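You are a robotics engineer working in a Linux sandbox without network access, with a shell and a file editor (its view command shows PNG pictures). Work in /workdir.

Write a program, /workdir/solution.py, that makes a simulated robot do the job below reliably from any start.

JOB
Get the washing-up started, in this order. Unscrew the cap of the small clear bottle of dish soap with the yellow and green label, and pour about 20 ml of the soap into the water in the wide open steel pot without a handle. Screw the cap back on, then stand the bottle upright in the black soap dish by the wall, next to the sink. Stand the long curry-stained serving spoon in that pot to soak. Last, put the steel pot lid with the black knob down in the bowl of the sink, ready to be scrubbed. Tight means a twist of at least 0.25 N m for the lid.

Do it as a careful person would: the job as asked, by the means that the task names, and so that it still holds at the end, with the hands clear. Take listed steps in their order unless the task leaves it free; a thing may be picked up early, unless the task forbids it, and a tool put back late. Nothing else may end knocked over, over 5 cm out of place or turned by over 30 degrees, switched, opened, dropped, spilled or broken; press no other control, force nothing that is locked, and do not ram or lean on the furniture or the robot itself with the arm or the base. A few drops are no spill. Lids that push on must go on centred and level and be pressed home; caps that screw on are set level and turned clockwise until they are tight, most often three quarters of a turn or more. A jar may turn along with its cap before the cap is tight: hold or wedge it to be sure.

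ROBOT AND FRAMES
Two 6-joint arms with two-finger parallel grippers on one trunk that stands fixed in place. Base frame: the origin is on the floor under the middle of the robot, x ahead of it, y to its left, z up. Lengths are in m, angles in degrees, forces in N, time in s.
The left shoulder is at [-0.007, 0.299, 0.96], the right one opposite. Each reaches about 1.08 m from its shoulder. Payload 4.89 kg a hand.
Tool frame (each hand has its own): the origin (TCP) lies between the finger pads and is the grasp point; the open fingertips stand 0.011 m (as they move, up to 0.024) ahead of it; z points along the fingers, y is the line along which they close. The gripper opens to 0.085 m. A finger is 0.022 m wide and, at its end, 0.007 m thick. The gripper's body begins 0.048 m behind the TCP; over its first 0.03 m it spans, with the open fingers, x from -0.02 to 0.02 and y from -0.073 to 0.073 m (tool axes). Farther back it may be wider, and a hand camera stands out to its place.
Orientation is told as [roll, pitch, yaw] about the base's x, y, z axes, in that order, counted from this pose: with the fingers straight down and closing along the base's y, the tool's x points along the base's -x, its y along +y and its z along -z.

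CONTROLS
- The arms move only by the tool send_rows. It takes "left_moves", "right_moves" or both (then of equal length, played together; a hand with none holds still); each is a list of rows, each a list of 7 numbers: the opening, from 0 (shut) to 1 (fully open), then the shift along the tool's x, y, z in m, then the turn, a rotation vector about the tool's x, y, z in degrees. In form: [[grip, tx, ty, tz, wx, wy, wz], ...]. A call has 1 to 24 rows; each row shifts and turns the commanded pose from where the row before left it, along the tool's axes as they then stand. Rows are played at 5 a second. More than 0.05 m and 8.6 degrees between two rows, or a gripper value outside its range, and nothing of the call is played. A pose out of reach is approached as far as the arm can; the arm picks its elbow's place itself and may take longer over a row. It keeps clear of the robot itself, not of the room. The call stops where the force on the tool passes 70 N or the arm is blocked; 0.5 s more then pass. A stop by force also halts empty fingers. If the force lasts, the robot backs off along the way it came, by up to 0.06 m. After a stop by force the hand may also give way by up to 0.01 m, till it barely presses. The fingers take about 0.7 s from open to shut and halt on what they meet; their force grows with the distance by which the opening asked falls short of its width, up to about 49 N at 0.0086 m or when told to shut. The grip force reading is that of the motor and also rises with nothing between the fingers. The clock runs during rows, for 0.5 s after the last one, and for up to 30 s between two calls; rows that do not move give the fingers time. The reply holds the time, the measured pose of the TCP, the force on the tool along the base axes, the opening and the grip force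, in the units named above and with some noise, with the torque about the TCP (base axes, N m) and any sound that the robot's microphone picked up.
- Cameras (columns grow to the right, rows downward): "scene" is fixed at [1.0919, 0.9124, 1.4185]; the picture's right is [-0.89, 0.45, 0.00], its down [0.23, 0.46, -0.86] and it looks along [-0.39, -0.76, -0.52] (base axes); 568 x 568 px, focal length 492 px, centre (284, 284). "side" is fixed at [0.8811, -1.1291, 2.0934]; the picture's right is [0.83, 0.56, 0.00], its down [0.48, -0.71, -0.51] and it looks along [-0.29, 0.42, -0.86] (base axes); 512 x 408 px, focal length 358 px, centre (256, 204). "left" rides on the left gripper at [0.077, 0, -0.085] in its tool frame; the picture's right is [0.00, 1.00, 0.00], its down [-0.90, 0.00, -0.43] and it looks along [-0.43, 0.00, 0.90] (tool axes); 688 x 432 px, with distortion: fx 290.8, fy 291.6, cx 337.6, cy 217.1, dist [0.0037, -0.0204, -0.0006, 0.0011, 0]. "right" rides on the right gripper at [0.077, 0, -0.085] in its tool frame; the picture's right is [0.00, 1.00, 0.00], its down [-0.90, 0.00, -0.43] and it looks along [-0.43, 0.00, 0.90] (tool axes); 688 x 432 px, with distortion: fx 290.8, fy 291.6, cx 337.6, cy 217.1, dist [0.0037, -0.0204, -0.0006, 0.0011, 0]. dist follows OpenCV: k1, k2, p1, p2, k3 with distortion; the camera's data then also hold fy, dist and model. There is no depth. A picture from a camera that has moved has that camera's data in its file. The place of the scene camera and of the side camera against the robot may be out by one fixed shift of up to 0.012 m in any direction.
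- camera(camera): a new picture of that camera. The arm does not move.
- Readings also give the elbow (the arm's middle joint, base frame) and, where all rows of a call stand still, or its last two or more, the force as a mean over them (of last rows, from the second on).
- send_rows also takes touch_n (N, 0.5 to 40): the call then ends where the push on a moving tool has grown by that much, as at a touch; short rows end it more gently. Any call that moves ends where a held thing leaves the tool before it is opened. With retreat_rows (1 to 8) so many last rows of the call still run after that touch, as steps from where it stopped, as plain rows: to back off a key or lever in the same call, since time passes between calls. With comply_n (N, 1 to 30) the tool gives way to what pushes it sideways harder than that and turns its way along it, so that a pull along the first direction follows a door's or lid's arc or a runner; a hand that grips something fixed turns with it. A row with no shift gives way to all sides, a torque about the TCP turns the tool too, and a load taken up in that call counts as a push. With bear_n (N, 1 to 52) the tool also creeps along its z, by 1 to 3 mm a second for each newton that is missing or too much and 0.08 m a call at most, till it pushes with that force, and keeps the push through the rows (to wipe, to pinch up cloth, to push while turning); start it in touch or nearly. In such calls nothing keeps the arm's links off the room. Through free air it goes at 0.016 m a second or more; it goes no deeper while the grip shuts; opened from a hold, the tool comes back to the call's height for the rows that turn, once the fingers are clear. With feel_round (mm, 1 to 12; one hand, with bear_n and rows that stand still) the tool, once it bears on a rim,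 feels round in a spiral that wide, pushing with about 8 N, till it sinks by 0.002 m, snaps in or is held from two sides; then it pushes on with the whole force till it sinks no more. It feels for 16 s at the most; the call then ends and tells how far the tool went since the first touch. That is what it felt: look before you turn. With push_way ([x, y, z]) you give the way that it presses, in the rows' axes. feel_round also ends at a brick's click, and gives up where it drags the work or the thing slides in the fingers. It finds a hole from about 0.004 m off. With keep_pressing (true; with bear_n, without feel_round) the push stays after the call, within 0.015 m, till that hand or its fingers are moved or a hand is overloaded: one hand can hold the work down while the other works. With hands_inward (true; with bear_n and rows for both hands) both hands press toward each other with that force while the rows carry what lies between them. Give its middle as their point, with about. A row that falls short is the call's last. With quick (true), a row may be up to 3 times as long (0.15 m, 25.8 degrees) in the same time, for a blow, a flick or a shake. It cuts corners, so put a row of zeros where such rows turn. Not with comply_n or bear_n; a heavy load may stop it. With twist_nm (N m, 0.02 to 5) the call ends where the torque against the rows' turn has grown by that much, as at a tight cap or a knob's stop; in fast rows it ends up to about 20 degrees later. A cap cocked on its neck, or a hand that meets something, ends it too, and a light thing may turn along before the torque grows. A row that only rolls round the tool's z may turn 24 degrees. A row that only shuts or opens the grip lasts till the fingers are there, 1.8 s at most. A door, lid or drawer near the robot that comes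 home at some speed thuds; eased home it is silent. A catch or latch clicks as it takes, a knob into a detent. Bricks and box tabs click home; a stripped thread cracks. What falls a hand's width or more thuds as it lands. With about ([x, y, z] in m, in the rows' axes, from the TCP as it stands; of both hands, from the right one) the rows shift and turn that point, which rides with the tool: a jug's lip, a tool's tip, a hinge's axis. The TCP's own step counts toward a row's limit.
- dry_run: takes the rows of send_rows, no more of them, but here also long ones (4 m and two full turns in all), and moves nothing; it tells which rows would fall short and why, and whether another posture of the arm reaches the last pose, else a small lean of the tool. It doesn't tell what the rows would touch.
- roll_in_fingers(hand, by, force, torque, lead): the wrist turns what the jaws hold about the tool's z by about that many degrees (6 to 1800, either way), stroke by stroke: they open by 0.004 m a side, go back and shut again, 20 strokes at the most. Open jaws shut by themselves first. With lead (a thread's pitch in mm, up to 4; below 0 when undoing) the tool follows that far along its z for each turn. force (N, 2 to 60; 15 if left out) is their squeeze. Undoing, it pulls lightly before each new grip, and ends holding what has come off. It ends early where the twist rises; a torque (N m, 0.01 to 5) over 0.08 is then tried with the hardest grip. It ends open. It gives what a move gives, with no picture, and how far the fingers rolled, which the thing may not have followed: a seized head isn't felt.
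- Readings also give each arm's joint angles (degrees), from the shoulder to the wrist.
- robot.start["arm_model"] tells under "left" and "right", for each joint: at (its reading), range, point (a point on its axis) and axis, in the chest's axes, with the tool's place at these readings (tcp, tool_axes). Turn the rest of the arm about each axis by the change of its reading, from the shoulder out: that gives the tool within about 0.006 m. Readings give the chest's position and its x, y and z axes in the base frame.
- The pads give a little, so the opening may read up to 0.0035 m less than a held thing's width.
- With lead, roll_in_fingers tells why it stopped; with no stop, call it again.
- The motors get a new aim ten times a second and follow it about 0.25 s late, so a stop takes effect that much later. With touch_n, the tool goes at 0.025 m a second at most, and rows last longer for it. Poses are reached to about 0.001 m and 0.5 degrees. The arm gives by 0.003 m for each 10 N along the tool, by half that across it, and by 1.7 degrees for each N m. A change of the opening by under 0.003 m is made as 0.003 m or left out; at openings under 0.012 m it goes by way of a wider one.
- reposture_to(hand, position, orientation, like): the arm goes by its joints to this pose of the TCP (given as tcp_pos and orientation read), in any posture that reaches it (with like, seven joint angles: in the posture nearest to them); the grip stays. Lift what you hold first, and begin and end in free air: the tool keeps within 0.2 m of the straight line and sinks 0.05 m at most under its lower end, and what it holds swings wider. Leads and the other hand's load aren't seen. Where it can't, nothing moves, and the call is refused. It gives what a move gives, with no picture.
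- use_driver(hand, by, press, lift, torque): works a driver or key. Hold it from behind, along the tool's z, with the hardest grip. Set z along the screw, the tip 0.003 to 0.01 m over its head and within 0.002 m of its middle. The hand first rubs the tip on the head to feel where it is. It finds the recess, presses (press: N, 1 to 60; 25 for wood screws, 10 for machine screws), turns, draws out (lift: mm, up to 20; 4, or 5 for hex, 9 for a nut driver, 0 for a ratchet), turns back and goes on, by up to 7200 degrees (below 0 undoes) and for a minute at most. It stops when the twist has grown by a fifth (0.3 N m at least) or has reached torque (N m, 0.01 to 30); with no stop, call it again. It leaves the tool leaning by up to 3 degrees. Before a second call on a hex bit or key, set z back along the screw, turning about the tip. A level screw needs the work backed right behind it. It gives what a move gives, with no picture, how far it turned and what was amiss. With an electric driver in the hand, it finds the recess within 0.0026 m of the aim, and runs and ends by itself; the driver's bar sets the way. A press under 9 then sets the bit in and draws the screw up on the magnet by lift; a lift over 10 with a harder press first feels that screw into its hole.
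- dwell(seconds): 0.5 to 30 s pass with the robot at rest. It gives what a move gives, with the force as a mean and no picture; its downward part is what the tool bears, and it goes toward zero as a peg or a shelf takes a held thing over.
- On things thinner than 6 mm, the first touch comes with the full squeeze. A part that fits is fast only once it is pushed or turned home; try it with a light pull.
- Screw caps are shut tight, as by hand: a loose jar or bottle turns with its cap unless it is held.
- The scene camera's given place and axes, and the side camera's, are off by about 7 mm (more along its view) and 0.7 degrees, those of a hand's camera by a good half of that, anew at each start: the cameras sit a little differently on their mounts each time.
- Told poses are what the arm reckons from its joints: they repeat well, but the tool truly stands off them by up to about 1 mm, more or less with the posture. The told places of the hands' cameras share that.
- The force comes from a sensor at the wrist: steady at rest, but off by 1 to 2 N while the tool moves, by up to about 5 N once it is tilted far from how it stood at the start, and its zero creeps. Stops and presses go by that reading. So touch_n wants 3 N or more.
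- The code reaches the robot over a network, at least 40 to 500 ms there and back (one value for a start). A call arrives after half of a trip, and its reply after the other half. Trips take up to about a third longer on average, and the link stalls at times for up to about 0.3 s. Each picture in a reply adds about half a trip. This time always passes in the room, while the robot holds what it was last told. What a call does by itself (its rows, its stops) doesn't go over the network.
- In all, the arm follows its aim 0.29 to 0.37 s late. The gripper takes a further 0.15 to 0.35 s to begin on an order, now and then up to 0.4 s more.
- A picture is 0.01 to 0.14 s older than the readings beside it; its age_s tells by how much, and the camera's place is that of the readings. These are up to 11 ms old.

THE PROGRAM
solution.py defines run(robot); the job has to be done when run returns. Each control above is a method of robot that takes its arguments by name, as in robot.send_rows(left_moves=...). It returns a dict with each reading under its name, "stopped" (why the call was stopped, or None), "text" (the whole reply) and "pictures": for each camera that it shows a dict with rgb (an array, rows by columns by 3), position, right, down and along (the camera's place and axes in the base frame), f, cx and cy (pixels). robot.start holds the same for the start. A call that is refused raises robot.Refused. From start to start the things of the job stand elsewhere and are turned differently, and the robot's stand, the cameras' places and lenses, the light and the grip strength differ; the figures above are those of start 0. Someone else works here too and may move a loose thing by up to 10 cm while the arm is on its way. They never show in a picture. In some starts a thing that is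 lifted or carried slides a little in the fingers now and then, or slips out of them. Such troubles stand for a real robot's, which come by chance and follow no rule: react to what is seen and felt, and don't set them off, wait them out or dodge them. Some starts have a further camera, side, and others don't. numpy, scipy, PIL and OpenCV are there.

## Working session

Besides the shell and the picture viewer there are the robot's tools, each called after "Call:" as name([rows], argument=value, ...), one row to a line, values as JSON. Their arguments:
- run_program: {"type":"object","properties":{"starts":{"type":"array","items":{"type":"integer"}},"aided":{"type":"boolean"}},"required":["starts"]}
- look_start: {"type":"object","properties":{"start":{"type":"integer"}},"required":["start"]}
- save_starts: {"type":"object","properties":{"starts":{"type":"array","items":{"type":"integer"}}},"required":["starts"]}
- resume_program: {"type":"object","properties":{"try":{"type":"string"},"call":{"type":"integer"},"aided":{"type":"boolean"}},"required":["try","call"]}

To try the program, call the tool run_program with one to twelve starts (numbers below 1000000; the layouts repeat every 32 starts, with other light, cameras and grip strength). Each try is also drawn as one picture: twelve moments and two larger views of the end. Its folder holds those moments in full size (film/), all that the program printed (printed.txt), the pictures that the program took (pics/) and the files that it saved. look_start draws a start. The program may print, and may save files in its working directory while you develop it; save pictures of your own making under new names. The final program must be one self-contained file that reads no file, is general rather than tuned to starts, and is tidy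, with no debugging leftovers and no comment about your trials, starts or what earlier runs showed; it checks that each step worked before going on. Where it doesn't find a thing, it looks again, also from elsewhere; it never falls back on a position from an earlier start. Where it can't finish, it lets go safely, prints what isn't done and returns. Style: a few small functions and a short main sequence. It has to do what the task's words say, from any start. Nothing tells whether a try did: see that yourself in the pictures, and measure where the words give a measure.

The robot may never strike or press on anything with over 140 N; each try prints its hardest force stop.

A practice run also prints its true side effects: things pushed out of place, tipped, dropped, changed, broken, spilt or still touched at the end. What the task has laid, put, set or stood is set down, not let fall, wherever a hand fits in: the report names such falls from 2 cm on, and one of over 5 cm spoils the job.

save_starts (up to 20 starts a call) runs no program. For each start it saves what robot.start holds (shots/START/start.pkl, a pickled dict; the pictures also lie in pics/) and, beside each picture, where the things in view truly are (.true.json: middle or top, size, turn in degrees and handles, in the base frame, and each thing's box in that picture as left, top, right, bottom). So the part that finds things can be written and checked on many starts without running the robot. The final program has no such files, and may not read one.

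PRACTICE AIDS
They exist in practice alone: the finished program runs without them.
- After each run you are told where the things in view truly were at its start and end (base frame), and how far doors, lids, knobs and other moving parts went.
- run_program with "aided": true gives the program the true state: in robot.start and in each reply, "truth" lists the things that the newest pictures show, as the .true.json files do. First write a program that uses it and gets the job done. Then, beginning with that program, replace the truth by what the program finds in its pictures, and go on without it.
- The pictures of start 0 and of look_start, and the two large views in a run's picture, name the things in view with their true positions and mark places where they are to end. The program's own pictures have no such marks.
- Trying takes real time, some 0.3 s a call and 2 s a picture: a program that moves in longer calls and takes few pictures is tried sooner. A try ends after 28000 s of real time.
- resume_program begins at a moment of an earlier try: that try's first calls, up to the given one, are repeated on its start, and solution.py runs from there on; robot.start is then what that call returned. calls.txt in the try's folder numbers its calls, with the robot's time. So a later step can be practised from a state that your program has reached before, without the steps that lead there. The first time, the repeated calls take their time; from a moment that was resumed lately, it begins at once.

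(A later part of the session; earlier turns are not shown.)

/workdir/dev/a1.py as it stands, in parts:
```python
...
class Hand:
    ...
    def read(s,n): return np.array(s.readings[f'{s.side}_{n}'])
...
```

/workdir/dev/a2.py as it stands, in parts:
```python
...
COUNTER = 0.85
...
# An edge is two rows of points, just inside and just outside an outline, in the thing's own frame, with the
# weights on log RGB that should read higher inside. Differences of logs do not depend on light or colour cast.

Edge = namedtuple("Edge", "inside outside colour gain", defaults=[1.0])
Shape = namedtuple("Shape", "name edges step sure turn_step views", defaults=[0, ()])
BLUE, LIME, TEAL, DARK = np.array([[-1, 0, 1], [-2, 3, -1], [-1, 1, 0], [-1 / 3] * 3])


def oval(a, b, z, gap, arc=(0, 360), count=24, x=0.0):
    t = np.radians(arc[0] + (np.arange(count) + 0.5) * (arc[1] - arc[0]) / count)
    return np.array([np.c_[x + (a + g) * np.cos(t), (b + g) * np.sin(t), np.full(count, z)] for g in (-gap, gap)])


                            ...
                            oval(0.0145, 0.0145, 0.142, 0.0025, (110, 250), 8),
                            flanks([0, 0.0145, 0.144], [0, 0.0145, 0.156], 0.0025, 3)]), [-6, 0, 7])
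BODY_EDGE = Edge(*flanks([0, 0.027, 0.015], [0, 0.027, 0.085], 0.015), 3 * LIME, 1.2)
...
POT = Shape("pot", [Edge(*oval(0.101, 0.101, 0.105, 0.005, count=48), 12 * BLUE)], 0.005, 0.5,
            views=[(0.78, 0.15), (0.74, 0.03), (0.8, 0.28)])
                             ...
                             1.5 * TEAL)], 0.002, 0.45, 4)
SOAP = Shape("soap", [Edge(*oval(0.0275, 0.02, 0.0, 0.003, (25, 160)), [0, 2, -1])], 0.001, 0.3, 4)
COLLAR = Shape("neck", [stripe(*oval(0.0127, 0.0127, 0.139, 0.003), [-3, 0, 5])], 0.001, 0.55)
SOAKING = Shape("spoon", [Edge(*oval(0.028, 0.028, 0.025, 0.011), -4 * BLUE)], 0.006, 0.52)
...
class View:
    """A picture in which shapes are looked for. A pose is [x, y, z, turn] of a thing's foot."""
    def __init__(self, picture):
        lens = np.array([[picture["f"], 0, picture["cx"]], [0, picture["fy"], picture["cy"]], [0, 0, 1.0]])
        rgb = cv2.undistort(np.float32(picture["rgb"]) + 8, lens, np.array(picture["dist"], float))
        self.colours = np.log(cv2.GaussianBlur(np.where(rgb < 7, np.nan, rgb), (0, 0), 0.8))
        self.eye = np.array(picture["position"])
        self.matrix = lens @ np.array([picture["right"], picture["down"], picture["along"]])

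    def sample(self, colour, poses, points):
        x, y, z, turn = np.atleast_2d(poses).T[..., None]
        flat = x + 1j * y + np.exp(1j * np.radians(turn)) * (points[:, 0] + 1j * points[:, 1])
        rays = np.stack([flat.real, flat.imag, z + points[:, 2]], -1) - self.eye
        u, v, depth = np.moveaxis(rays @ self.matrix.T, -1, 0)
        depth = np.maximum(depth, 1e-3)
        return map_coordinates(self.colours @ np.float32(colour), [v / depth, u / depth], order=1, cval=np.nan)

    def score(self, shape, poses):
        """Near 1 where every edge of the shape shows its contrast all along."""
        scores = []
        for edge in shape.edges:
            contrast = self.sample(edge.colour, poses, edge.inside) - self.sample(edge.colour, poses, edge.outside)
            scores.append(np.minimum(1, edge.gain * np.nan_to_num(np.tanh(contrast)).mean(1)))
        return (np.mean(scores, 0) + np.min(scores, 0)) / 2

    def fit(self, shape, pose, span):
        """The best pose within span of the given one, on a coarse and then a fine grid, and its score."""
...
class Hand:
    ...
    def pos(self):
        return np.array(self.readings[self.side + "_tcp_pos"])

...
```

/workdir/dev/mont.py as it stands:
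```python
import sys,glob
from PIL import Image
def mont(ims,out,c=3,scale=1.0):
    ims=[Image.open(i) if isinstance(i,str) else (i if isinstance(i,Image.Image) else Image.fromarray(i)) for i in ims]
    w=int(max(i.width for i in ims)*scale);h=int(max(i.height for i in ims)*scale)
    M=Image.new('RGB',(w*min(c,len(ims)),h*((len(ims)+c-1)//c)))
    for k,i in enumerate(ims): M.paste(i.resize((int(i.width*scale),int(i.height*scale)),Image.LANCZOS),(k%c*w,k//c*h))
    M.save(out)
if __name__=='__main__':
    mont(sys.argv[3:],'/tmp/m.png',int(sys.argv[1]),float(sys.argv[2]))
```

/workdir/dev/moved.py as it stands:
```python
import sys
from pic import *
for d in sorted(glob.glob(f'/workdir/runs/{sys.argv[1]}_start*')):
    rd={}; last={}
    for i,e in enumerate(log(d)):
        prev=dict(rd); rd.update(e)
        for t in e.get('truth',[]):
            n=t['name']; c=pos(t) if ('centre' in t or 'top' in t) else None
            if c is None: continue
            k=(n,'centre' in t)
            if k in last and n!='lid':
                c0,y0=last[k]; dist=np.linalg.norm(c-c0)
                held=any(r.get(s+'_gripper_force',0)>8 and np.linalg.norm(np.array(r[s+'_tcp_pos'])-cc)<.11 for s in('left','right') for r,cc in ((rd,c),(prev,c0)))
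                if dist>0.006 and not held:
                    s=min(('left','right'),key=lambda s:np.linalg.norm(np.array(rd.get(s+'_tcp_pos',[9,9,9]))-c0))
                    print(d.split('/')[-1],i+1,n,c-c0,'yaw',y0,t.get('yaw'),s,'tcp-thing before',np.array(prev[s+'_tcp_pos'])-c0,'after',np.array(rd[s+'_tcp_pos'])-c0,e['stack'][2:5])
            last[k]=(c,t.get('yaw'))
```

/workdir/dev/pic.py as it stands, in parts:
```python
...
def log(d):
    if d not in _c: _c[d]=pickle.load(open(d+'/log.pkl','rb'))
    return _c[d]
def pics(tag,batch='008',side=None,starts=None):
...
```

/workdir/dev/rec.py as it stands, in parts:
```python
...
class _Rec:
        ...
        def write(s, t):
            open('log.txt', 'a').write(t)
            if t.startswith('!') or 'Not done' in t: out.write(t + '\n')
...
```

View /tmp/m.png

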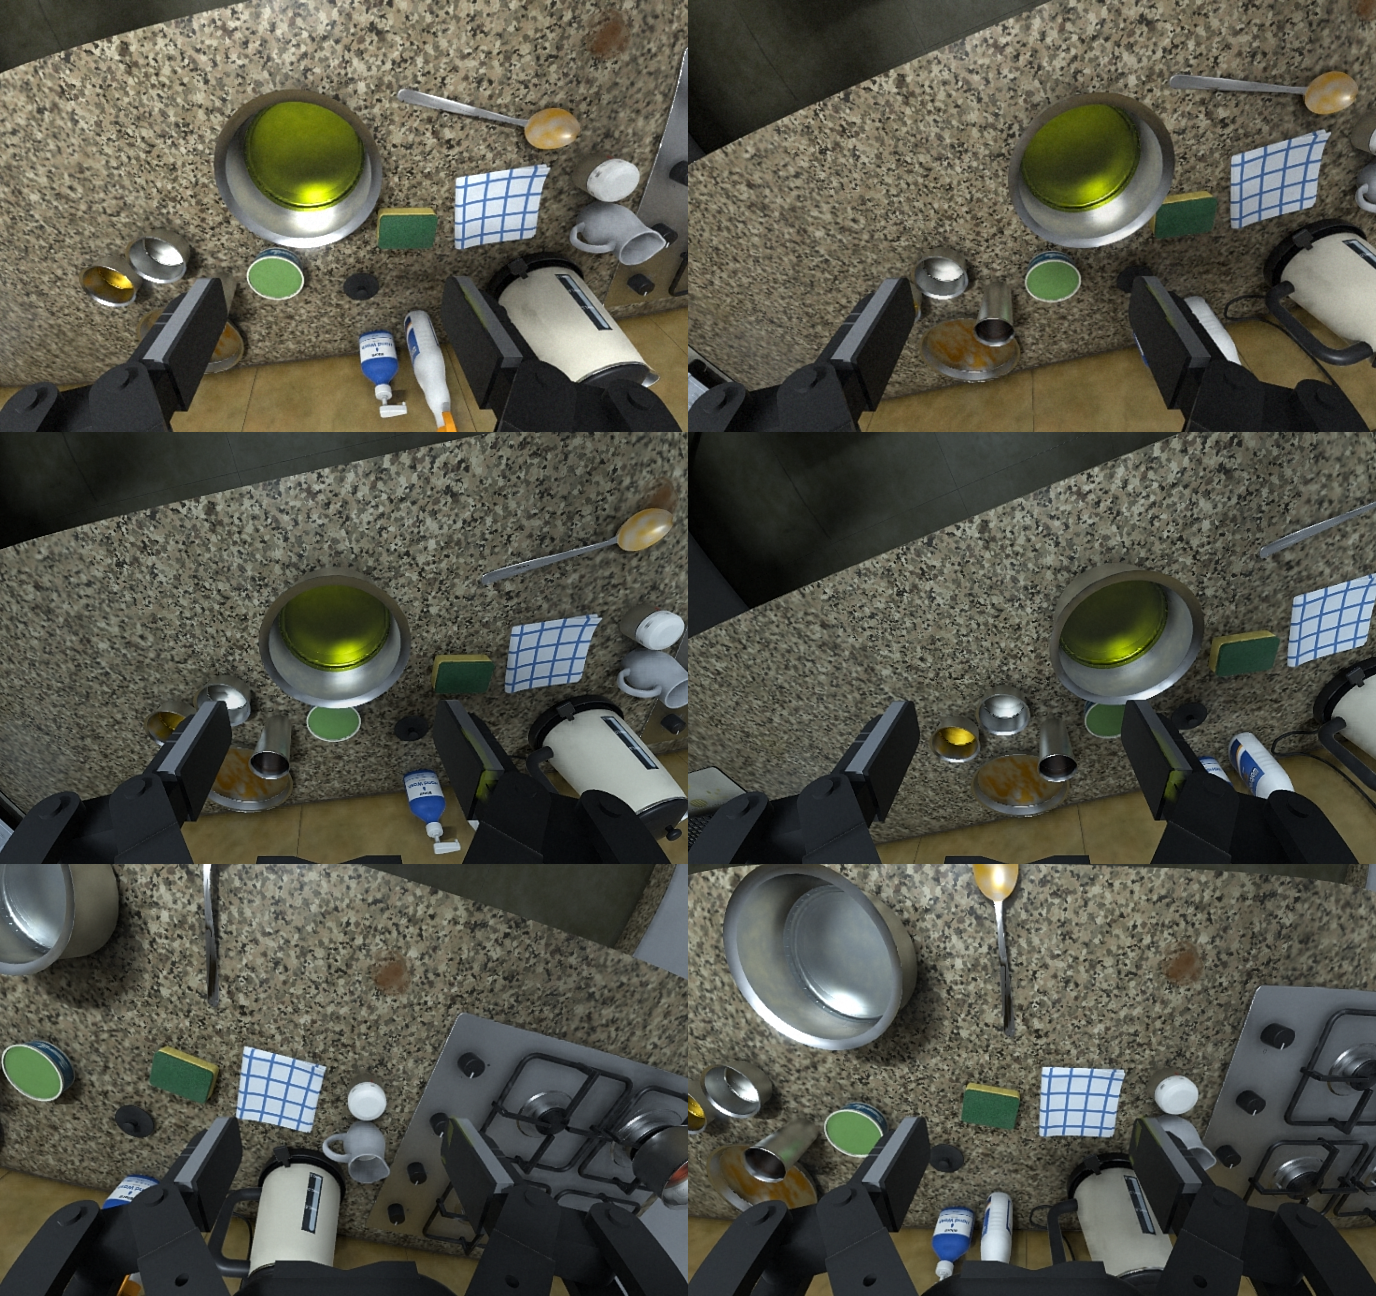

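```bash
cd /workdir/dev; cat > /tmp/a.py <<'E'
import sys; sys.path.insert(0,'/workdir/dev')
from pic import *
L=log('/workdir/runs/009_start19')
for e in L[-6:]:
    print(e['stack'][:5], e.get('left_tcp_pos'), e.get('left_orientation'), e.get('left_joint angles'))
print(L[-1]['text'][:1500]); print(np.round(L[-1]['args']['left_moves'],3))
a=pics('pour<dose<add_soap','009',starts=[12,17])
print([(c['start'],c['side'],c['n']) for c in a])
mont([c['rgb'] for c in a[:9]],'/tmp/m.png',3,0.9)
E
python3 /tmp/a.py
```

```text
['call', 'send', 'follow', 'move', 'lower'] [0.8134, 0.0635, 0.9333] [-0.2, 37.4, 110.8] [6.9, 41.7, 0.0, 76.6, 138.0, 57.5, 123.5]
['call', 'send', 'follow', 'move', 'lower'] [0.8133, 0.0638, 0.9332] [-0.1, 37.4, 110.9] [6.9, 41.6, 0.0, 76.6, 138.0, 57.6, 123.5]
['call', 'send', 'grip', 'release', 'soak_spoon'] [0.8134, 0.0638, 0.9332] [-0.2, 37.3, 110.8] [6.9, 41.6, 0.0, 76.6, 138.0, 57.6, 123.5]
['call', 'send', 'follow', 'move', 'release'] [0.7964, 0.1093, 0.9973] [-0.2, 37.4, 110.9] [3.3, 33.8, 0.0, 79.3, 130.7, 56.4, 119.6]
['call', 'send', 'follow', 'move', 'soak_spoon'] [0.7967, 0.109, 1.0968] [0.2, 37.1, 111.1] [3.4, 30.0, 0.0, 70.0, 117.2, 56.7, 119.6]
['call', 'send', 'follow', 'move', 'face'] [0.7839, 0.1067, 1.1359] [-0.3, 16.8, 50.9] [9.1, 57.3, 0.0, 3.4, 52.3, 75.3, 58.9]
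clock: 325.9
left_tcp_pos: [0.7839, 0.1067, 1.1359]
left_orientation: [-0.3, 16.8, 50.9]
left_wrist_force: [1.3, 0.8, 0.2]
left_torque: [-0.09, 0.18, -0.06]
left_width: 0.0853
left_gripper_force: 0.0
left_joint angles: [9.1, 57.3, 0.0, 3.4, 52.3, 75.3, 58.9]
left_elbow: [0.4121, 0.357, 1.19]
left hand out of reach, approached as far as the arm can: row 11 (row 11: joint 3 at its end (1 is at the shoulder); short by 0.004 m and 6.0 degrees)
right_tcp_pos: [0.4468, -1.1732, 1.1859]
right_orientation: [-0.4, -25.1, -71.7]
right_wrist_force: [1.0, 0.2, 1.4]
right_torque: [0.05, 0.16, -0.07]
right_width: 0.0853
right_gripper_force: 0.1
right_joint angles: [-71.8, 37.1, 0.0, 43.5, 105.7, 90.4, -0.1]
right_elbow: [0.1472, -0.661, 1.2991]
left joints allow a turn about the tool's z of: [230.0, -110.0]
chest position: [-0.0, -0.0003, 0.96]
chest axes: [[1.0, 0.0, 0.0], [0.0, 1.0, 0.0], [0.0, 0.0, 1.0]]
[[ 1.     0.002  0.001 -0.003 -3.503 -2.019  4.814]
 [ 1.     0.002  0.001 -0.003 -3.332 -2.019  4.934]
 [ 1.     0.002  0.001 -0.003 -3.157 -2.018  5.048]
 [ 1.     0.002  0.001 -0.003 -2.979 -2.017  5.156]
 [ 1.     0.002  0.001 -0.003 -2.797 -2.016  5.257]
 [ 1.     0.002  0.001 -0.003 -2.611 -2.016  5.352]
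 [ 1.     0.002  0.001 -0.003 -2.422 -2.015  5.44 ]
 [ 1.     0.002  0.001 -0.003 -2.23  -2.014  5.522]
 [ 1.     0.002  0.001 -0.003 -2.036 -2.013  5.597]
 [ 1.     0.002  0.001 -0.003 -1.839 -2.013  5.665]
 [ 1.     0.002  0.001 -0.003 -1.639 -2.012  5.726]
 [ 1.     0.002  0.001 -0.004 -1.438 -2.011  5.78 ]
 [ 1.     0.002  0.    -0.004 -1.235 -2.01   5.827]
 [ 1.     0.002  0.    -0.004 -1.03  -2.009  5.867]
 [ 1.     0.002  0.    -0.004 -0.824 -2.008  5.9  ]
 [ 1.     0.002  0.    -0.004 -0.617 -2.008  5.926]
 [ 1.     0.002  0.    -0.004 -0.41  -2.007  5.944]
 [ 1.     0.001 -0.    -0.004 -0.202 -2.006  5.955]
 [ 1.     0.001 -0.    -0.004  0.007 -2.005  5.958]
 [ 1.     0.001 -0.    -0.004  0.215 -2.004  5.955]
 [ 1.     0.001 -0.    -0.004  0.424 -2.003  5.944]]
[(12, 'right', 47), (12, 'left', 48), (12, 'right', 51), (12, 'right', 71), (12, 'left', 72), (12, 'right', 75), (12, 'right', 96), (12, 'left', 97), (12, 'right', 100), (17, 'right', 51), (17, 'left', 52), (17, 'right', 55), (17, 'right', 75), (17, 'left', 76), (17, 'right', 79), (17, 'right', 100), (17, 'left', 101), (17, 'right', 104)]
```

View /tmp/m.png

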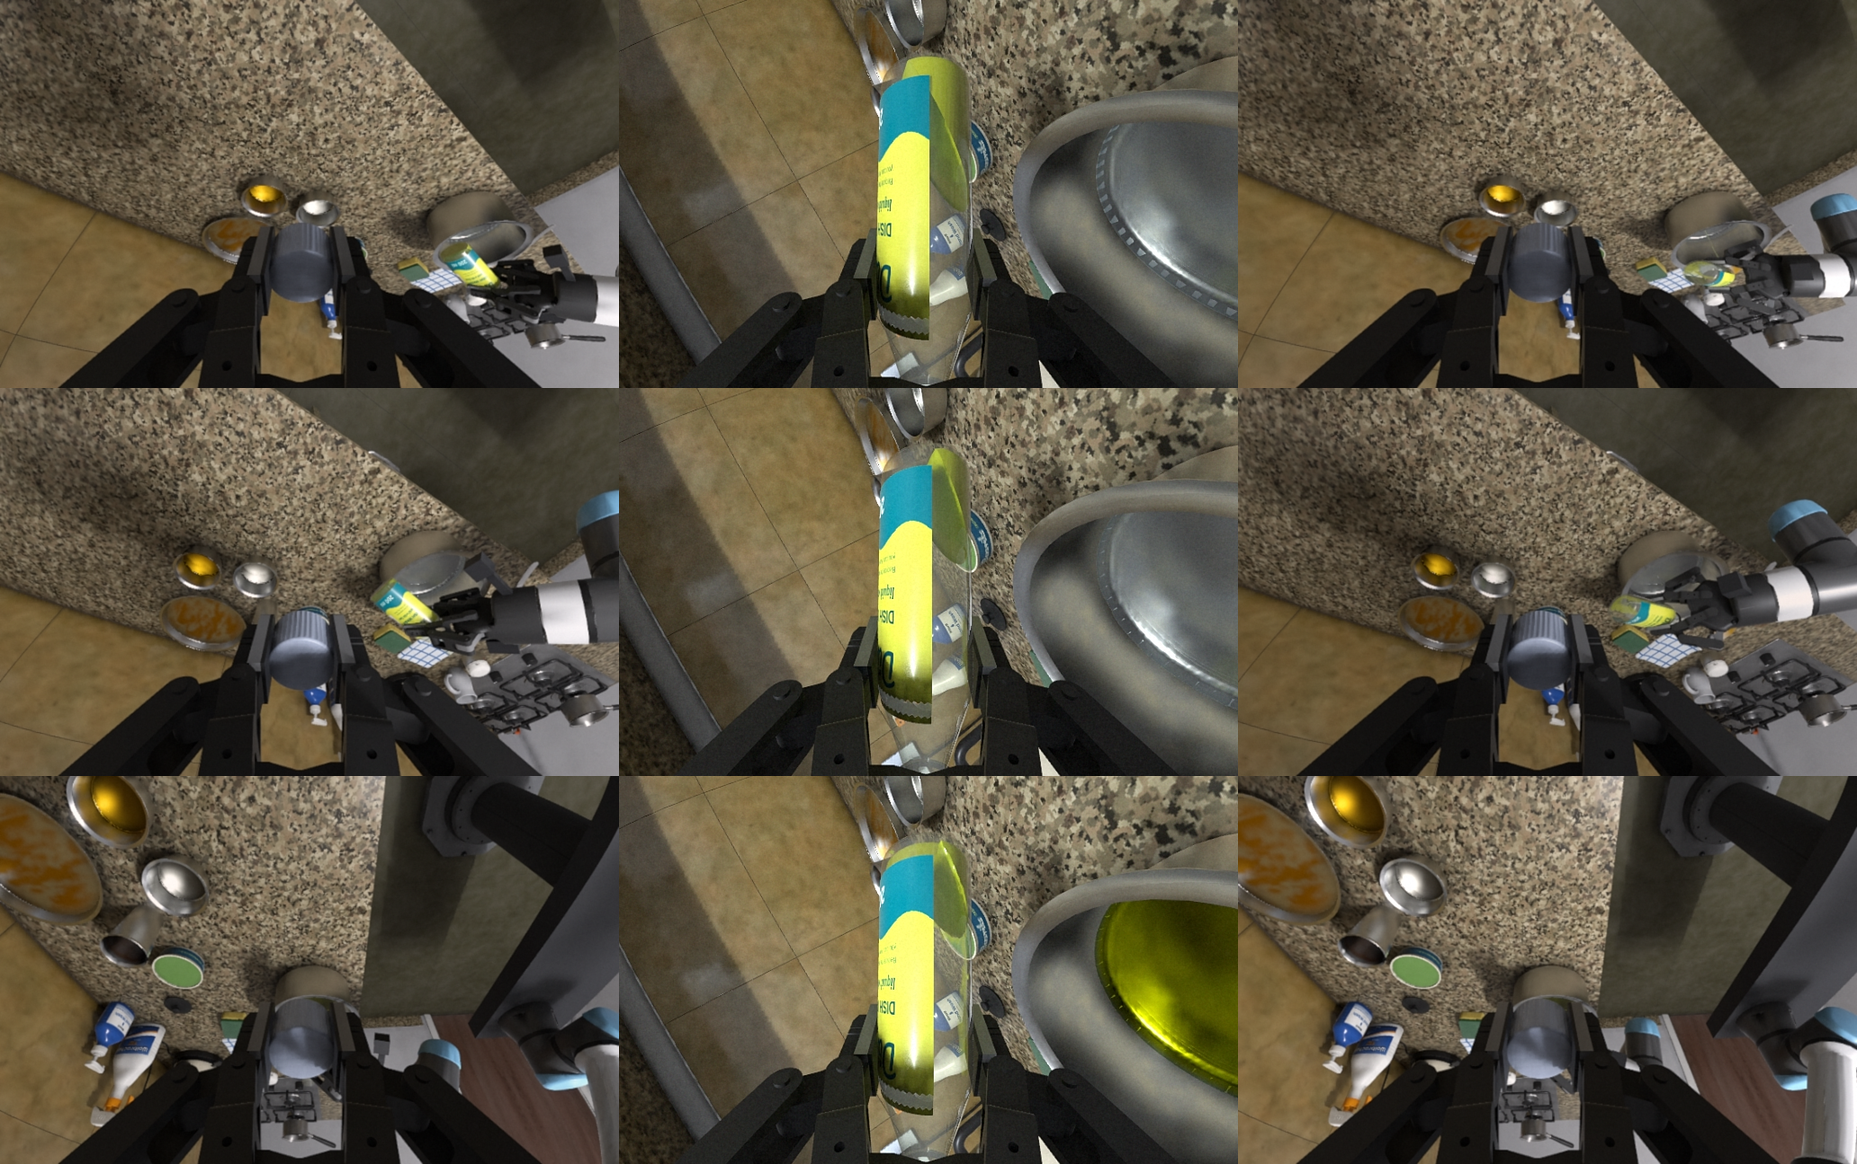

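```bash
cd /workdir/dev; cat > scores.py <<'E'
import sys,glob,re,collections,numpy as np
R=collections.defaultdict(list)
for d in sorted(glob.glob(f'/workdir/runs/{sys.argv[1]}_start*')):
    s=d.split('start')[1]; tag=''
    try: lines=open(d+'/log.txt').read().split('\n')
    except Exception: continue
    for l in lines:
        m=re.match(r'PIC \d+ \w+ ?(.*)',l)
        if m: t=m[1].split('<'); tag=t[0]+'..'+t[-1]
        m=re.match(r'  fit (.*?) \[.*\] (-?[\d.]+)',l)
        if m: R[(m[1],tag)].append((float(m[2]),s))
for k,v in sorted(R.items()):
    v.sort(); print(f'{k[0]:12s}{k[1]:28s} n={len(v):3d} med {v[len(v)//2][0]:.2f} low:',' '.join(f'{a:.2f}({b})' for a,b in v[:6]))
E
python3 scores.py 009; cat t1.py | head -40; python3 - <<'E'
import sys; sys.path.insert(0,'/workdir/dev')
from pic import *
L=log('/workdir/runs/009_start12')
print([t for t in L[60]['truth'] if 'soap b' in t['name'] or 'pot' in t['name']])
print({k:v for k,v in L[49].items() if k not in('truth','text','args')})
E
```

```text
label       stand_off..add_soap          n= 47 med 0.75 low: 0.64(14) 0.65(17) 0.66(17) 0.67(14) 0.67(14) 0.67(17)
neck        see_neck..add_soap           n= 23 med 0.96 low: 0.90(5) 0.93(19) 0.93(5) 0.94(19) 0.95(17) 0.95(17)
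pot         face..add_soap               n= 24 med 0.92 low: 0.79(14) 0.87(6) 0.88(0) 0.89(19) 0.90(26) 0.90(3)
pot         face..soak_spoon             n= 28 med 0.86 low: 0.39(26) 0.40(26) 0.44(26) 0.45(26) 0.48(19) 0.48(26)
pot lid     close_in..sink_lid           n= 18 med 0.98 low: 0.83(12) 0.83(17) 0.89(0) 0.93(0) 0.93(30) 0.95(30)
pot lid     face..sink_lid               n=  9 med 0.96 low: 0.81(12) 0.82(0) 0.94(30) 0.96(17) 0.96(3) 0.97(14)
pot lid     sink_lid..sink_lid           n=  8 med 0.99 low: 0.98(17) 0.99(0) 0.99(14) 0.99(3) 0.99(30) 0.99(5)
sink        face..sink_lid               n=  8 med 0.72 low: 0.65(9) 0.67(14) 0.68(3) 0.70(12) 0.72(5) 0.75(17)
soap        stand_off..add_soap          n= 47 med 0.73 low: 0.13(6) 0.19(6) 0.20(6) 0.21(6) 0.59(14) 0.60(0)
soap bottle close_in..add_soap           n= 39 med 1.00 low: 0.85(5) 0.87(26) 0.88(6) 0.90(5) 0.91(5) 0.91(9)
soap bottle close_in..stand_bottle       n= 33 med 0.98 low: 0.67(26) 0.75(26) 0.80(26) 0.84(0) 0.86(0) 0.86(14)
soap bottle face..add_soap               n= 26 med 0.98 low: 0.58(5) 0.85(5) 0.93(23) 0.93(5) 0.95(5) 0.96(12)
soap bottle face..stand_bottle           n= 22 med 0.87 low: 0.62(26) 0.78(14) 0.80(26) 0.82(14) 0.82(30) 0.83(0)
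soap dish   face..stand_bottle           n= 11 med 0.88 low: 0.87(12) 0.88(19) 0.88(23) 0.88(3) 0.88(30) 0.88(9)
spoon       close_in..soak_spoon         n= 19 med 0.79 low: 0.41(23) 0.66(14) 0.70(3) 0.75(30) 0.77(14) 0.77(9)
spoon       face..soak_spoon             n= 23 med 0.89 low: 0.53(23) 0.53(23) 0.55(23) 0.55(23) 0.58(23) 0.60(23)
from pic import *; from v1 import *
import time,sys
B=np.array([-1,0,1.]); Y=np.array([-2,3,-1.]); D=-np.ones(3)/3
def test(name,model,P,truth,centre,span,step,turn=0,dturn=1,facing=False,parts=False,quiet=False):
    out=[]; t0=time.time(); span=np.broadcast_to(span,2); res=[]
    for p in P:
        t=p['T'][truth]; g=pos(t); v=View(p)
        c,sc=v.fit(model,[*(g[:2]+[.013,-.007] if centre is None else centre),COUNTER,t['yaw']+3 if 0<turn<180 else 0],[*span,0,turn],[step,step,1,dturn],facing)
        e=(c[:2]-g[:2])*1e3; res.append([*e,sc]); out.append('%d:(%.0f,%.0f%s)%.2f'%(p['start'],*e,',%.0f'%((c[3]-t['yaw']+180)%360-180) if turn else '',sc)+(str([round(float(x[0]),2) for x in v.parts]) if parts else ''))
    res=np.array(res); d=np.hypot(res[:,0],res[:,1])
    print(name,'%.1fs'%((time.time()-t0)/len(P)),'n=%d err max %.0f rms %.1f score %.2f..%.2f'%(len(P),d.max(),np.sqrt((d**2).mean()),res[:,2].min(),res[:,2].max()),'' if quiet else ' '.join(out))
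def overlay(p,model,pose,box,k=4):
    im=p['rgb'][box[1]:box[3],box[0]:box[2]].astype(float); im=cv2.resize(np.clip(im/np.percentile(im,98)*235,0,255).astype('uint8'),None,fx=k,fy=k,interpolation=cv2.INTER_CUBIC)
    a=np.radians(pose[3]); R=np.array([[np.cos(a),-np.sin(a),0],[np.sin(a),np.cos(a),0],[0,0,1]])
    for part in model:
        for pts,col in zip(part[:2],((255,0,0),(0,0,255))):
            for u,v in proj(p,pts@R.T+pose[:3]): cv2.circle(im,(int((u-box[0]+.5)*k),int((v-box[1]+.5)*k)),1,col,-1)
    return im
[{'name': 'dish soap bottle', 'centre': [0.713, -0.28, 0.93], 'size': [0.058, 0.043, 0.16], 'yaw': -5.0, 'tilt': 0, 'foot_top_z': [0.85, 1.01]}, {'name': 'rice pot', 'centre': [0.725, 0.167, 0.902], 'size': [0.208, 0.203, 0.105], 'yaw': -19.0, 'tilt': 0, 'foot_top_z': [0.85, 0.955]}, {'name': 'rice pot', 'top': [0.725, 0.167, 0.854], 'size': [0.129, 0.129], 'yaw': -19.0}, {'name': 'pot lid', 'centre': [0.711, -0.838, 0.878], 'size': [0.216, 0.216, 0.056], 'yaw': 123.0, 'tilt': 0, 'foot_top_z': [0.85, 0.905], 'handles': [[0.711, -0.838, 0.898]]}]
{'stopped': None, 'clock': 125.0, 'left_tcp_pos': [0.7341, 0.0933, 1.0352], 'left_orientation': [-79.8, 22.2, 59.8], 'left_wrist_force': [-1.3, 2.0, 0.5], 'left_mean force': [-1.41, 1.98, 0.42], 'left_torque': [0.11, 0.02, -0.21], 'left_width': 0.0405, 'left_gripper_force': 43.5, 'left_joint angles': [6.9, 37.0, 0.0, 108.5, 224.9, 63.2, 107.7], 'left_elbow': [0.3129, 0.382, 1.2998], 'right_tcp_pos': [0.6702, -0.3997, 1.2188], 'right_orientation': [-0.1, -20.4, 39.9], 'right_wrist_force': [-1.2, -0.2, 0.7], 'right_mean force': [-1.19, -0.36, 0.57], 'right_torque': [0.01, -0.1, -0.05], 'right_width': 0.0288, 'right_gripper_force': 48.9, 'right_joint angles': [-17.7, 5.7, 0.0, 78.0, 95.0, 73.0, -55.9], 'right_elbow':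 [0.1019, -0.426, 1.3829], 'chest position': [-0.0, -0.0001, 0.9599], 'chest axes': [[1.0, 0.0, 0.0], [0.0, 1.0, 0.0], [0.0, 0.0, 1.0]], 'call': 'dwell', 'stack': ['call', 'pour', 'dose', 'add_soap'], 'wall': 1798443113.2058887}
```

```bash
cd /workdir/dev; cat > /tmp/a.py <<'E'
import sys; sys.path.insert(0,'/workdir/dev')
from pic import *
import a2
a=pics('face<sightings<locate<soak_spoon','009',starts=[26,19])
b=pics('face<sightings<take<soak_spoon','009',starts=[23,14])
c=pics('pour<dose<add_soap','009',side='left',starts=[26,12])
d=pics('soak_spoon','009',starts=[0,3])
ims=[]
for p in [a[0],a[3],b[0],b[2],c[0],c[2],d[0],d[1]]:
    v=a2.View(p); g=np.nan_to_num(v.colours.mean(2),nan=3).astype('f4')
    hp=np.abs(g-cv2.GaussianBlur(g,(0,0),2))
    t=cv2.medianBlur(np.uint8(np.clip(hp*1500,0,255)),7)
    ims.append(np.dstack([np.uint8(np.clip(np.log(t+8.)-2,0,3)*85)]*3))
mont(ims,'/tmp/m.png',2,0.8)
mont([x['rgb'] for x in d[:2]],'/tmp/m2.png',2,0.8)
E
python3 /tmp/a.py
```

```text
(no output)
```

View /tmp/m.png

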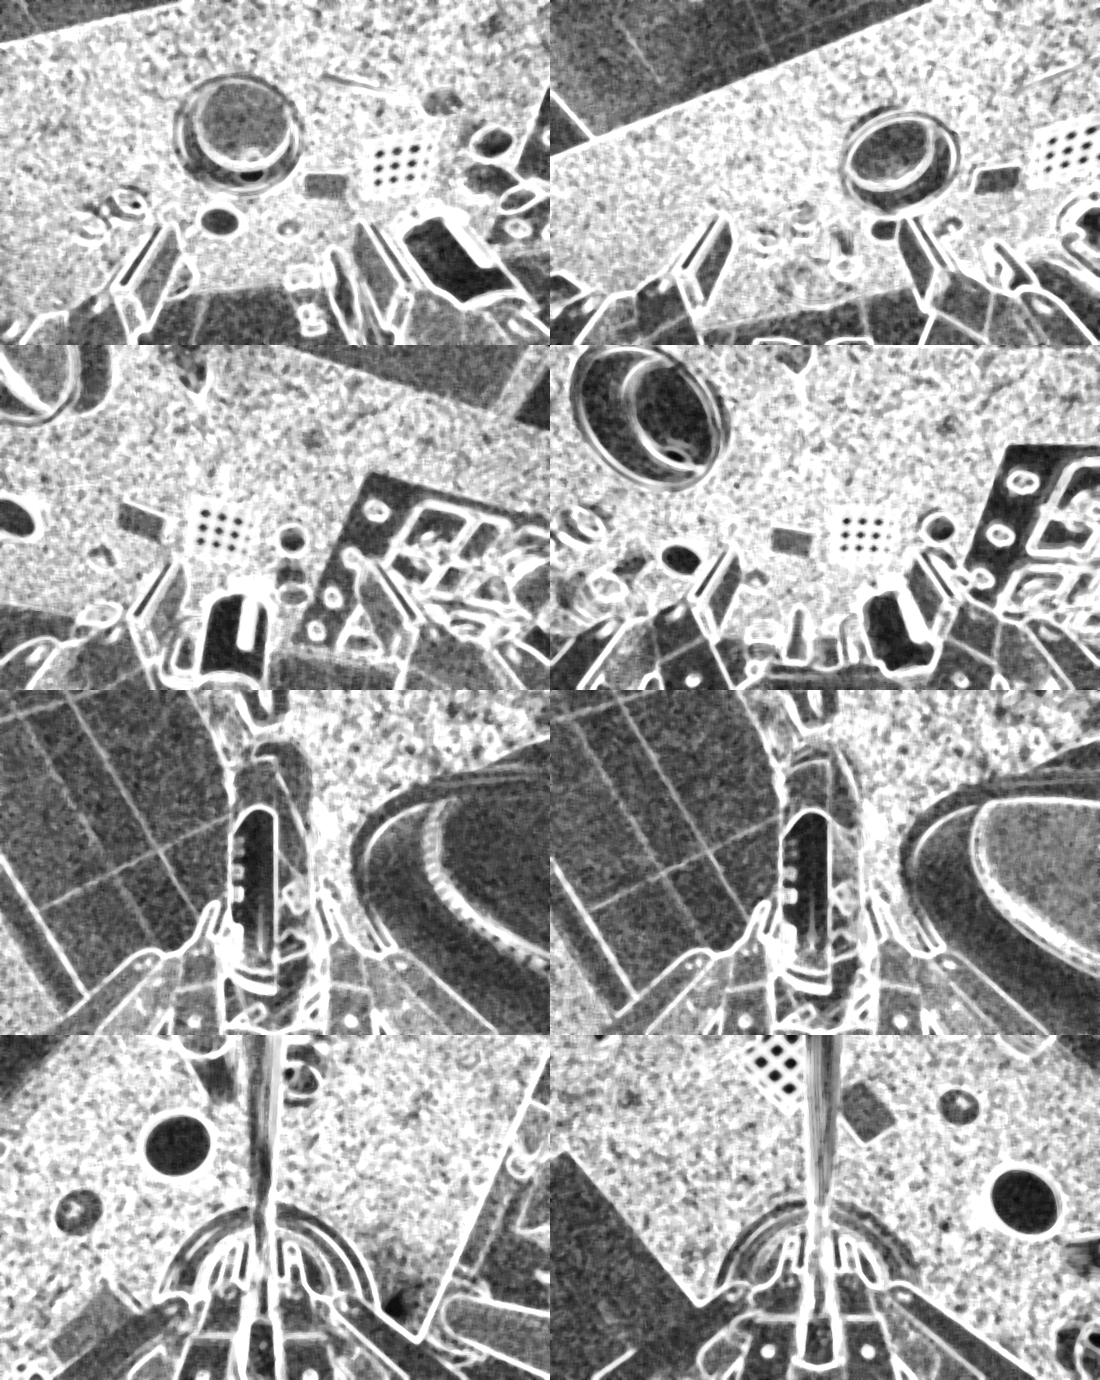

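View /tmp/m2.png

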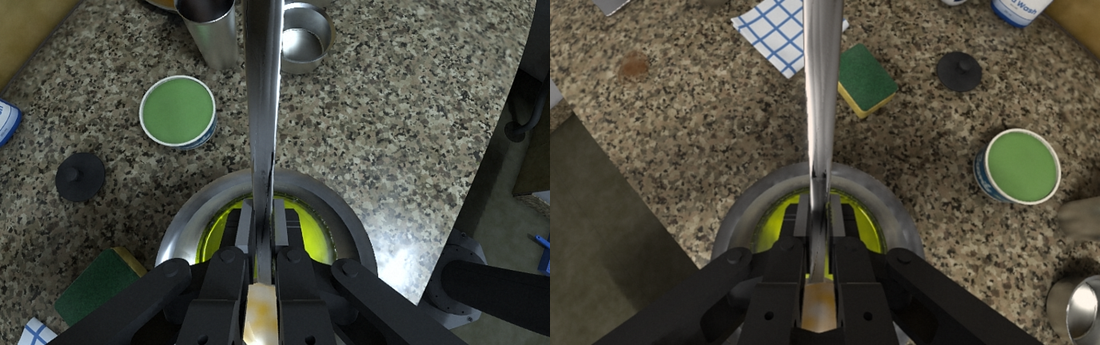

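```bash
cd /workdir/dev; cp a2.py a3.py; python3 - <<'E'
import re
s=open('a3.py').read()
s=s.replace('''# weights on log RGB that should read higher inside. Differences of logs do not depend on light or colour cast.
''','''# weights on log red, green, blue and grain that should read higher inside. Differences of logs depend neither on
# the light nor on a colour cast.
''')
s=s.replace('''BLUE, LIME, TEAL, DARK = np.array([[-1, 0, 1], [-2, 3, -1], [-1, 1, 0], [-1 / 3] * 3])''','''RED, GREEN, BLUE, GRAIN = np.eye(4)
COOL, TEAL, LIME, DARK = BLUE - RED, GREEN - RED, 3 * GREEN - 2 * RED - BLUE, -(RED + GREEN + BLUE) / 3''')
head,tail=s.split('def oval',1)
tail=tail.replace('BLUE','COOL').replace('[-6, 0, 7]','7 * BLUE - 6 * RED').replace('[0, 2, -1]','2 * GREEN - BLUE').replace('[-3, 0, 5]','5 * BLUE - 3 * RED')
s=head+'def oval'+tail
s=s.replace('''        self.colours = np.log(cv2.GaussianBlur(np.where(rgb < 7, np.nan, rgb), (0, 0), 0.8))
''','''        logs = np.log(cv2.GaussianBlur(np.maximum(rgb, 1), (0, 0), 0.8))
        detail = np.abs(logs - cv2.GaussianBlur(logs, (0, 0), 2)).mean(2)
        grain = np.log(cv2.medianBlur(np.uint8(np.minimum(1500 * detail, 255)), 7) + np.float32(8))
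        self.channels = np.where(cv2.erode(rgb, np.ones((5, 5)))[..., :1] < 7, np.nan, np.dstack([logs, grain]))
''').replace('self.colours @','self.channels @')
open('a3.py','w').write(s)
E
cat > t8.py <<'E'
from pic import *
from a3 import *
import a3,time
def test(name,shape,P,truth,reach,turning=0,centre=None,quiet=True,far=0.04):
    res=[]; t0=time.time()
    for p in P:
        if 'v' not in p: p['v']=View(p)
        t=p['T'][truth]; g=pos(t); near=(g[:2]+[.033,-.027]) if centre is None else centre(p)
        c,sc=p['v'].fit(shape,[*near,COUNTER,0],[reach,reach,0,turning])
        res.append([p['start'],*(c[:2]-g[:2])*1e3,sc])
    res=np.array(res); d=np.hypot(res[:,1],res[:,2]); ok=d<far*1e3
    print(name,'%.1fs'%((time.time()-t0)/len(P)),'n=%d err max %.0f rms %.1f mean(%.0f,%.0f) scores'%(len(P),d[ok].max(),np.sqrt((d[ok]**2).mean()),*res[ok,1:3].mean(0)),np.sort(res[ok,3])[:5].round(2),'med %.2f'%np.median(res[ok,3]),'wrong',[(int(r[0]),round(r[3],2)) for r in res[~ok]])
def false(name,shape,P,truth,reach,turning=0,clear=0.06):
    out=[]
    for p in P:
        if 'v' not in p: p['v']=View(p)
        g=pos(p['T'][truth]); st=shape.step
        X=np.stack(np.meshgrid(g[0]+np.arange(-reach,reach,st),g[1]+np.arange(-reach,reach,st),[COUNTER],np.arange(-turning,turning+.1,shape.turn_step or 1)),-1).reshape(-1,4)
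        X=X[np.hypot(X[:,0]-g[0],X[:,1]-g[1])>clear]
        if not shape.turn_step: X[:,3]=np.degrees(np.arctan2(X[:,1]-p['v'].eye[1],X[:,0]-p['v'].eye[0]))
        out.append(np.concatenate([p['v'].score(shape,x) for x in np.array_split(X,1+len(X)//20000)]).max())
    print(name,'false',np.sort(out)[::-1][:5].round(2))
E
cat > /tmp/a.py <<'E'
import sys; sys.path.insert(0,'/workdir/dev')
from t8 import *
A=pics('face<.*locate<(add_soap|soak_spoon)','009')
Bp=pics('pour<dose<add_soap','009',side='left'); C=pics('soak_spoon','009')
mk=lambda *e: POT._replace(edges=list(e))
V={'old':POT,
 'one':mk(Edge(*oval(.103,.103,.105,.007,count=48),6*COOL-1.5*GRAIN)),
 'grain':mk(Edge(*oval(.103,.103,.105,.012,count=48),-1.5*GRAIN)),
 'grain8':mk(Edge(*oval(.103,.103,.105,.008,count=48),-2*GRAIN)),
 'one10':mk(Edge(*oval(.102,.102,.105,.010,count=48),4*COOL-1.5*GRAIN)),
 'one5':mk(Edge(*oval(.102,.102,.105,.005,count=48),8*COOL-2*GRAIN)),
 }
for k,v in V.items():
    for n,P,r in (('face',A,.2),('pour',Bp,.12),('spoon',C,.12)):
        test(k+' '+n,v,P,'rice pot',r); false('      ',v,P,'rice pot',r)
E
python3 /tmp/a.py; python3 moved.py 009 | tail
```

```text
old face 0.1s n=52 err max 22 rms 8.7 mean(5,-0) scores [0.45 0.48 0.48 0.48 0.52] med 0.91 wrong [(26, np.float64(0.43)), (26, np.float64(0.4)), (26, np.float64(0.41))]
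       false [0.44 0.44 0.43 0.42 0.42]
old pour 0.0s n=16 err max 16 rms 10.1 mean(-5,1) scores [0.32 0.34 0.35 0.35 0.36] med 0.36 wrong [(0, np.float64(0.42)), (9, np.float64(0.35)), (12, np.float64(0.41)), (12, np.float64(0.39)), (17, np.float64(0.35)), (19, np.float64(0.4))]
       false [0.37 0.36 0.35 0.33 0.32]
old spoon 0.0s n=9 err max 12 rms 6.6 mean(4,1) scores [0.41 0.48 0.48 0.5  0.51] med 0.51 wrong []
       false [0.3  0.29 0.27 0.25 0.25]
one face 0.0s n=52 err max 19 rms 7.5 mean(-1,-1) scores [0.66 0.67 0.68 0.69 0.69] med 0.82 wrong []
       false [0.46 0.44 0.42 0.42 0.42]
one pour 0.0s n=16 err max 19 rms 11.6 mean(-7,-1) scores [0.35 0.37 0.37 0.37 0.38] med 0.43 wrong []
       false [0.31 0.31 0.29 0.29 0.29]
one spoon 0.0s n=9 err max 13 rms 6.2 mean(3,1) scores [0.46 0.47 0.49 0.5  0.5 ] med 0.50 wrong []
       false [0.41 0.33 0.33 0.28 0.28]
grain face 0.0s n=52 err max 27 rms 13.1 mean(-8,2) scores [0.55 0.57 0.58 0.59 0.6 ] med 0.74 wrong []
       false [0.42 0.41 0.4  0.4  0.39]
grain pour 0.0s n=16 err max 31 rms 14.2 mean(-9,-3) scores [0.33 0.33 0.34 0.36 0.38] med 0.40 wrong [(17, np.float64(0.41)), (30, np.float64(0.44))]
       false [0.41 0.35 0.32 0.3  0.3 ]
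grain spoon 0.0s n=9 err max 16 rms 11.3 mean(6,8) scores [0.37 0.38 0.39 0.39 0.42] med 0.41 wrong [(14, np.float64(0.34))]
       false [0.36 0.34 0.28 0.27 0.27]
grain8 face 0.0s n=52 err max 21 rms 7.9 mean(-4,0) scores [0.56 0.63 0.63 0.64 0.64] med 0.83 wrong []
       false [0.41 0.4  0.4  0.4  0.4 ]
grain8 pour 0.0s n=16 err max 26 rms 12.9 mean(-8,-2) scores [0.32 0.33 0.35 0.38 0.39] med 0.40 wrong [(17, np.float64(0.34)), (30, np.float64(0.51))]
       false [0.46 0.33 0.33 0.32 0.3 ]
grain8 spoon 0.0s n=9 err max 6 rms 4.3 mean(1,1) scores [0.38 0.4  0.43 0.45 0.46] med 0.45 wrong [(17, np.float64(0.33)), (19, np.float64(0.39))]
       false [0.38 0.33 0.32 0.3  0.3 ]
one10 face 0.0s n=52 err max 23 rms 9.2 mean(-3,-1) scores [0.6  0.68 0.68 0.7  0.7 ] med 0.84 wrong []
       false [0.48 0.45 0.44 0.44 0.42]
one10 pour 0.0s n=16 err max 17 rms 9.8 mean(-5,-2) scores [0.36 0.37 0.37 0.39 0.41] med 0.44 wrong []
       false [0.37 0.36 0.32 0.31 0.31]
one10 spoon 0.0s n=9 err max 16 rms 9.1 mean(5,2) scores [0.44 0.45 0.46 0.48 0.49] med 0.49 wrong []
       false [0.37 0.34 0.32 0.32 0.3 ]
one5 face 0.0s n=52 err max 17 rms 6.5 mean(-1,-1) scores [0.66 0.66 0.66 0.7  0.7 ] med 0.85 wrong []
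       false [0.5  0.47 0.44 0.44 0.43]
one5 pour 0.0s n=16 err max 29 rms 14.2 mean(-10,-1) scores [0.33 0.34 0.37 0.39 0.4 ] med 0.42 wrong []
       false [0.33 0.3  0.29 0.29 0.29]
one5 spoon 0.0s n=9 err max 11 rms 5.5 mean(3,1) scores [0.51 0.51 0.51 0.53 0.53] med 0.53 wrong []
       false [0.35 0.34 0.33 0.3  0.29]
009_start26 60 dish soap bottle [-0.006  0.004  0.   ] yaw -10.0 -10.0 left tcp-thing before [0.0001 0.0019 0.0116] after [-0.052   0.0007  0.0341] ['follow', 'move', 'stand_off']
009_start26 61 dish soap bottle [ 0.008 -0.004  0.   ] yaw -10.0 -10.0 left tcp-thing before [-0.046  -0.0033  0.0341] after [-0.046  -0.0033  0.0341] ['gauge', 'dose', 'add_soap']
009_start26 63 dish soap bottle [-0.006  0.006  0.   ] yaw -10.0 -10.0 left tcp-thing before [-0.0539  0.0007  0.0342] after [-0.0539  0.0007  0.0342] ['follow', 'move', 'stand_off']
009_start26 64 dish soap bottle [ 0.007 -0.005  0.   ] yaw -10.0 -10.0 left tcp-thing before [-0.0479 -0.0053  0.0342] after [-0.0479 -0.0053  0.0342] ['gauge', 'dose', 'add_soap']
009_start26 65 dish soap bottle [-0.008  0.002  0.   ] yaw -10.0 -10.0 left tcp-thing before [-0.0549 -0.0003  0.0342] after [-0.0032  0.0052  0.0037] ['follow', 'move', 'hold_body']
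009_start3 145 pot lid [-0.06  -0.027  0.   ] yaw 38.0 36.0 right tcp-thing before [-0.0033 -0.007   0.1372] after [-0.0041 -0.0052  0.0575] ['follow', 'move', 'close_in']
```

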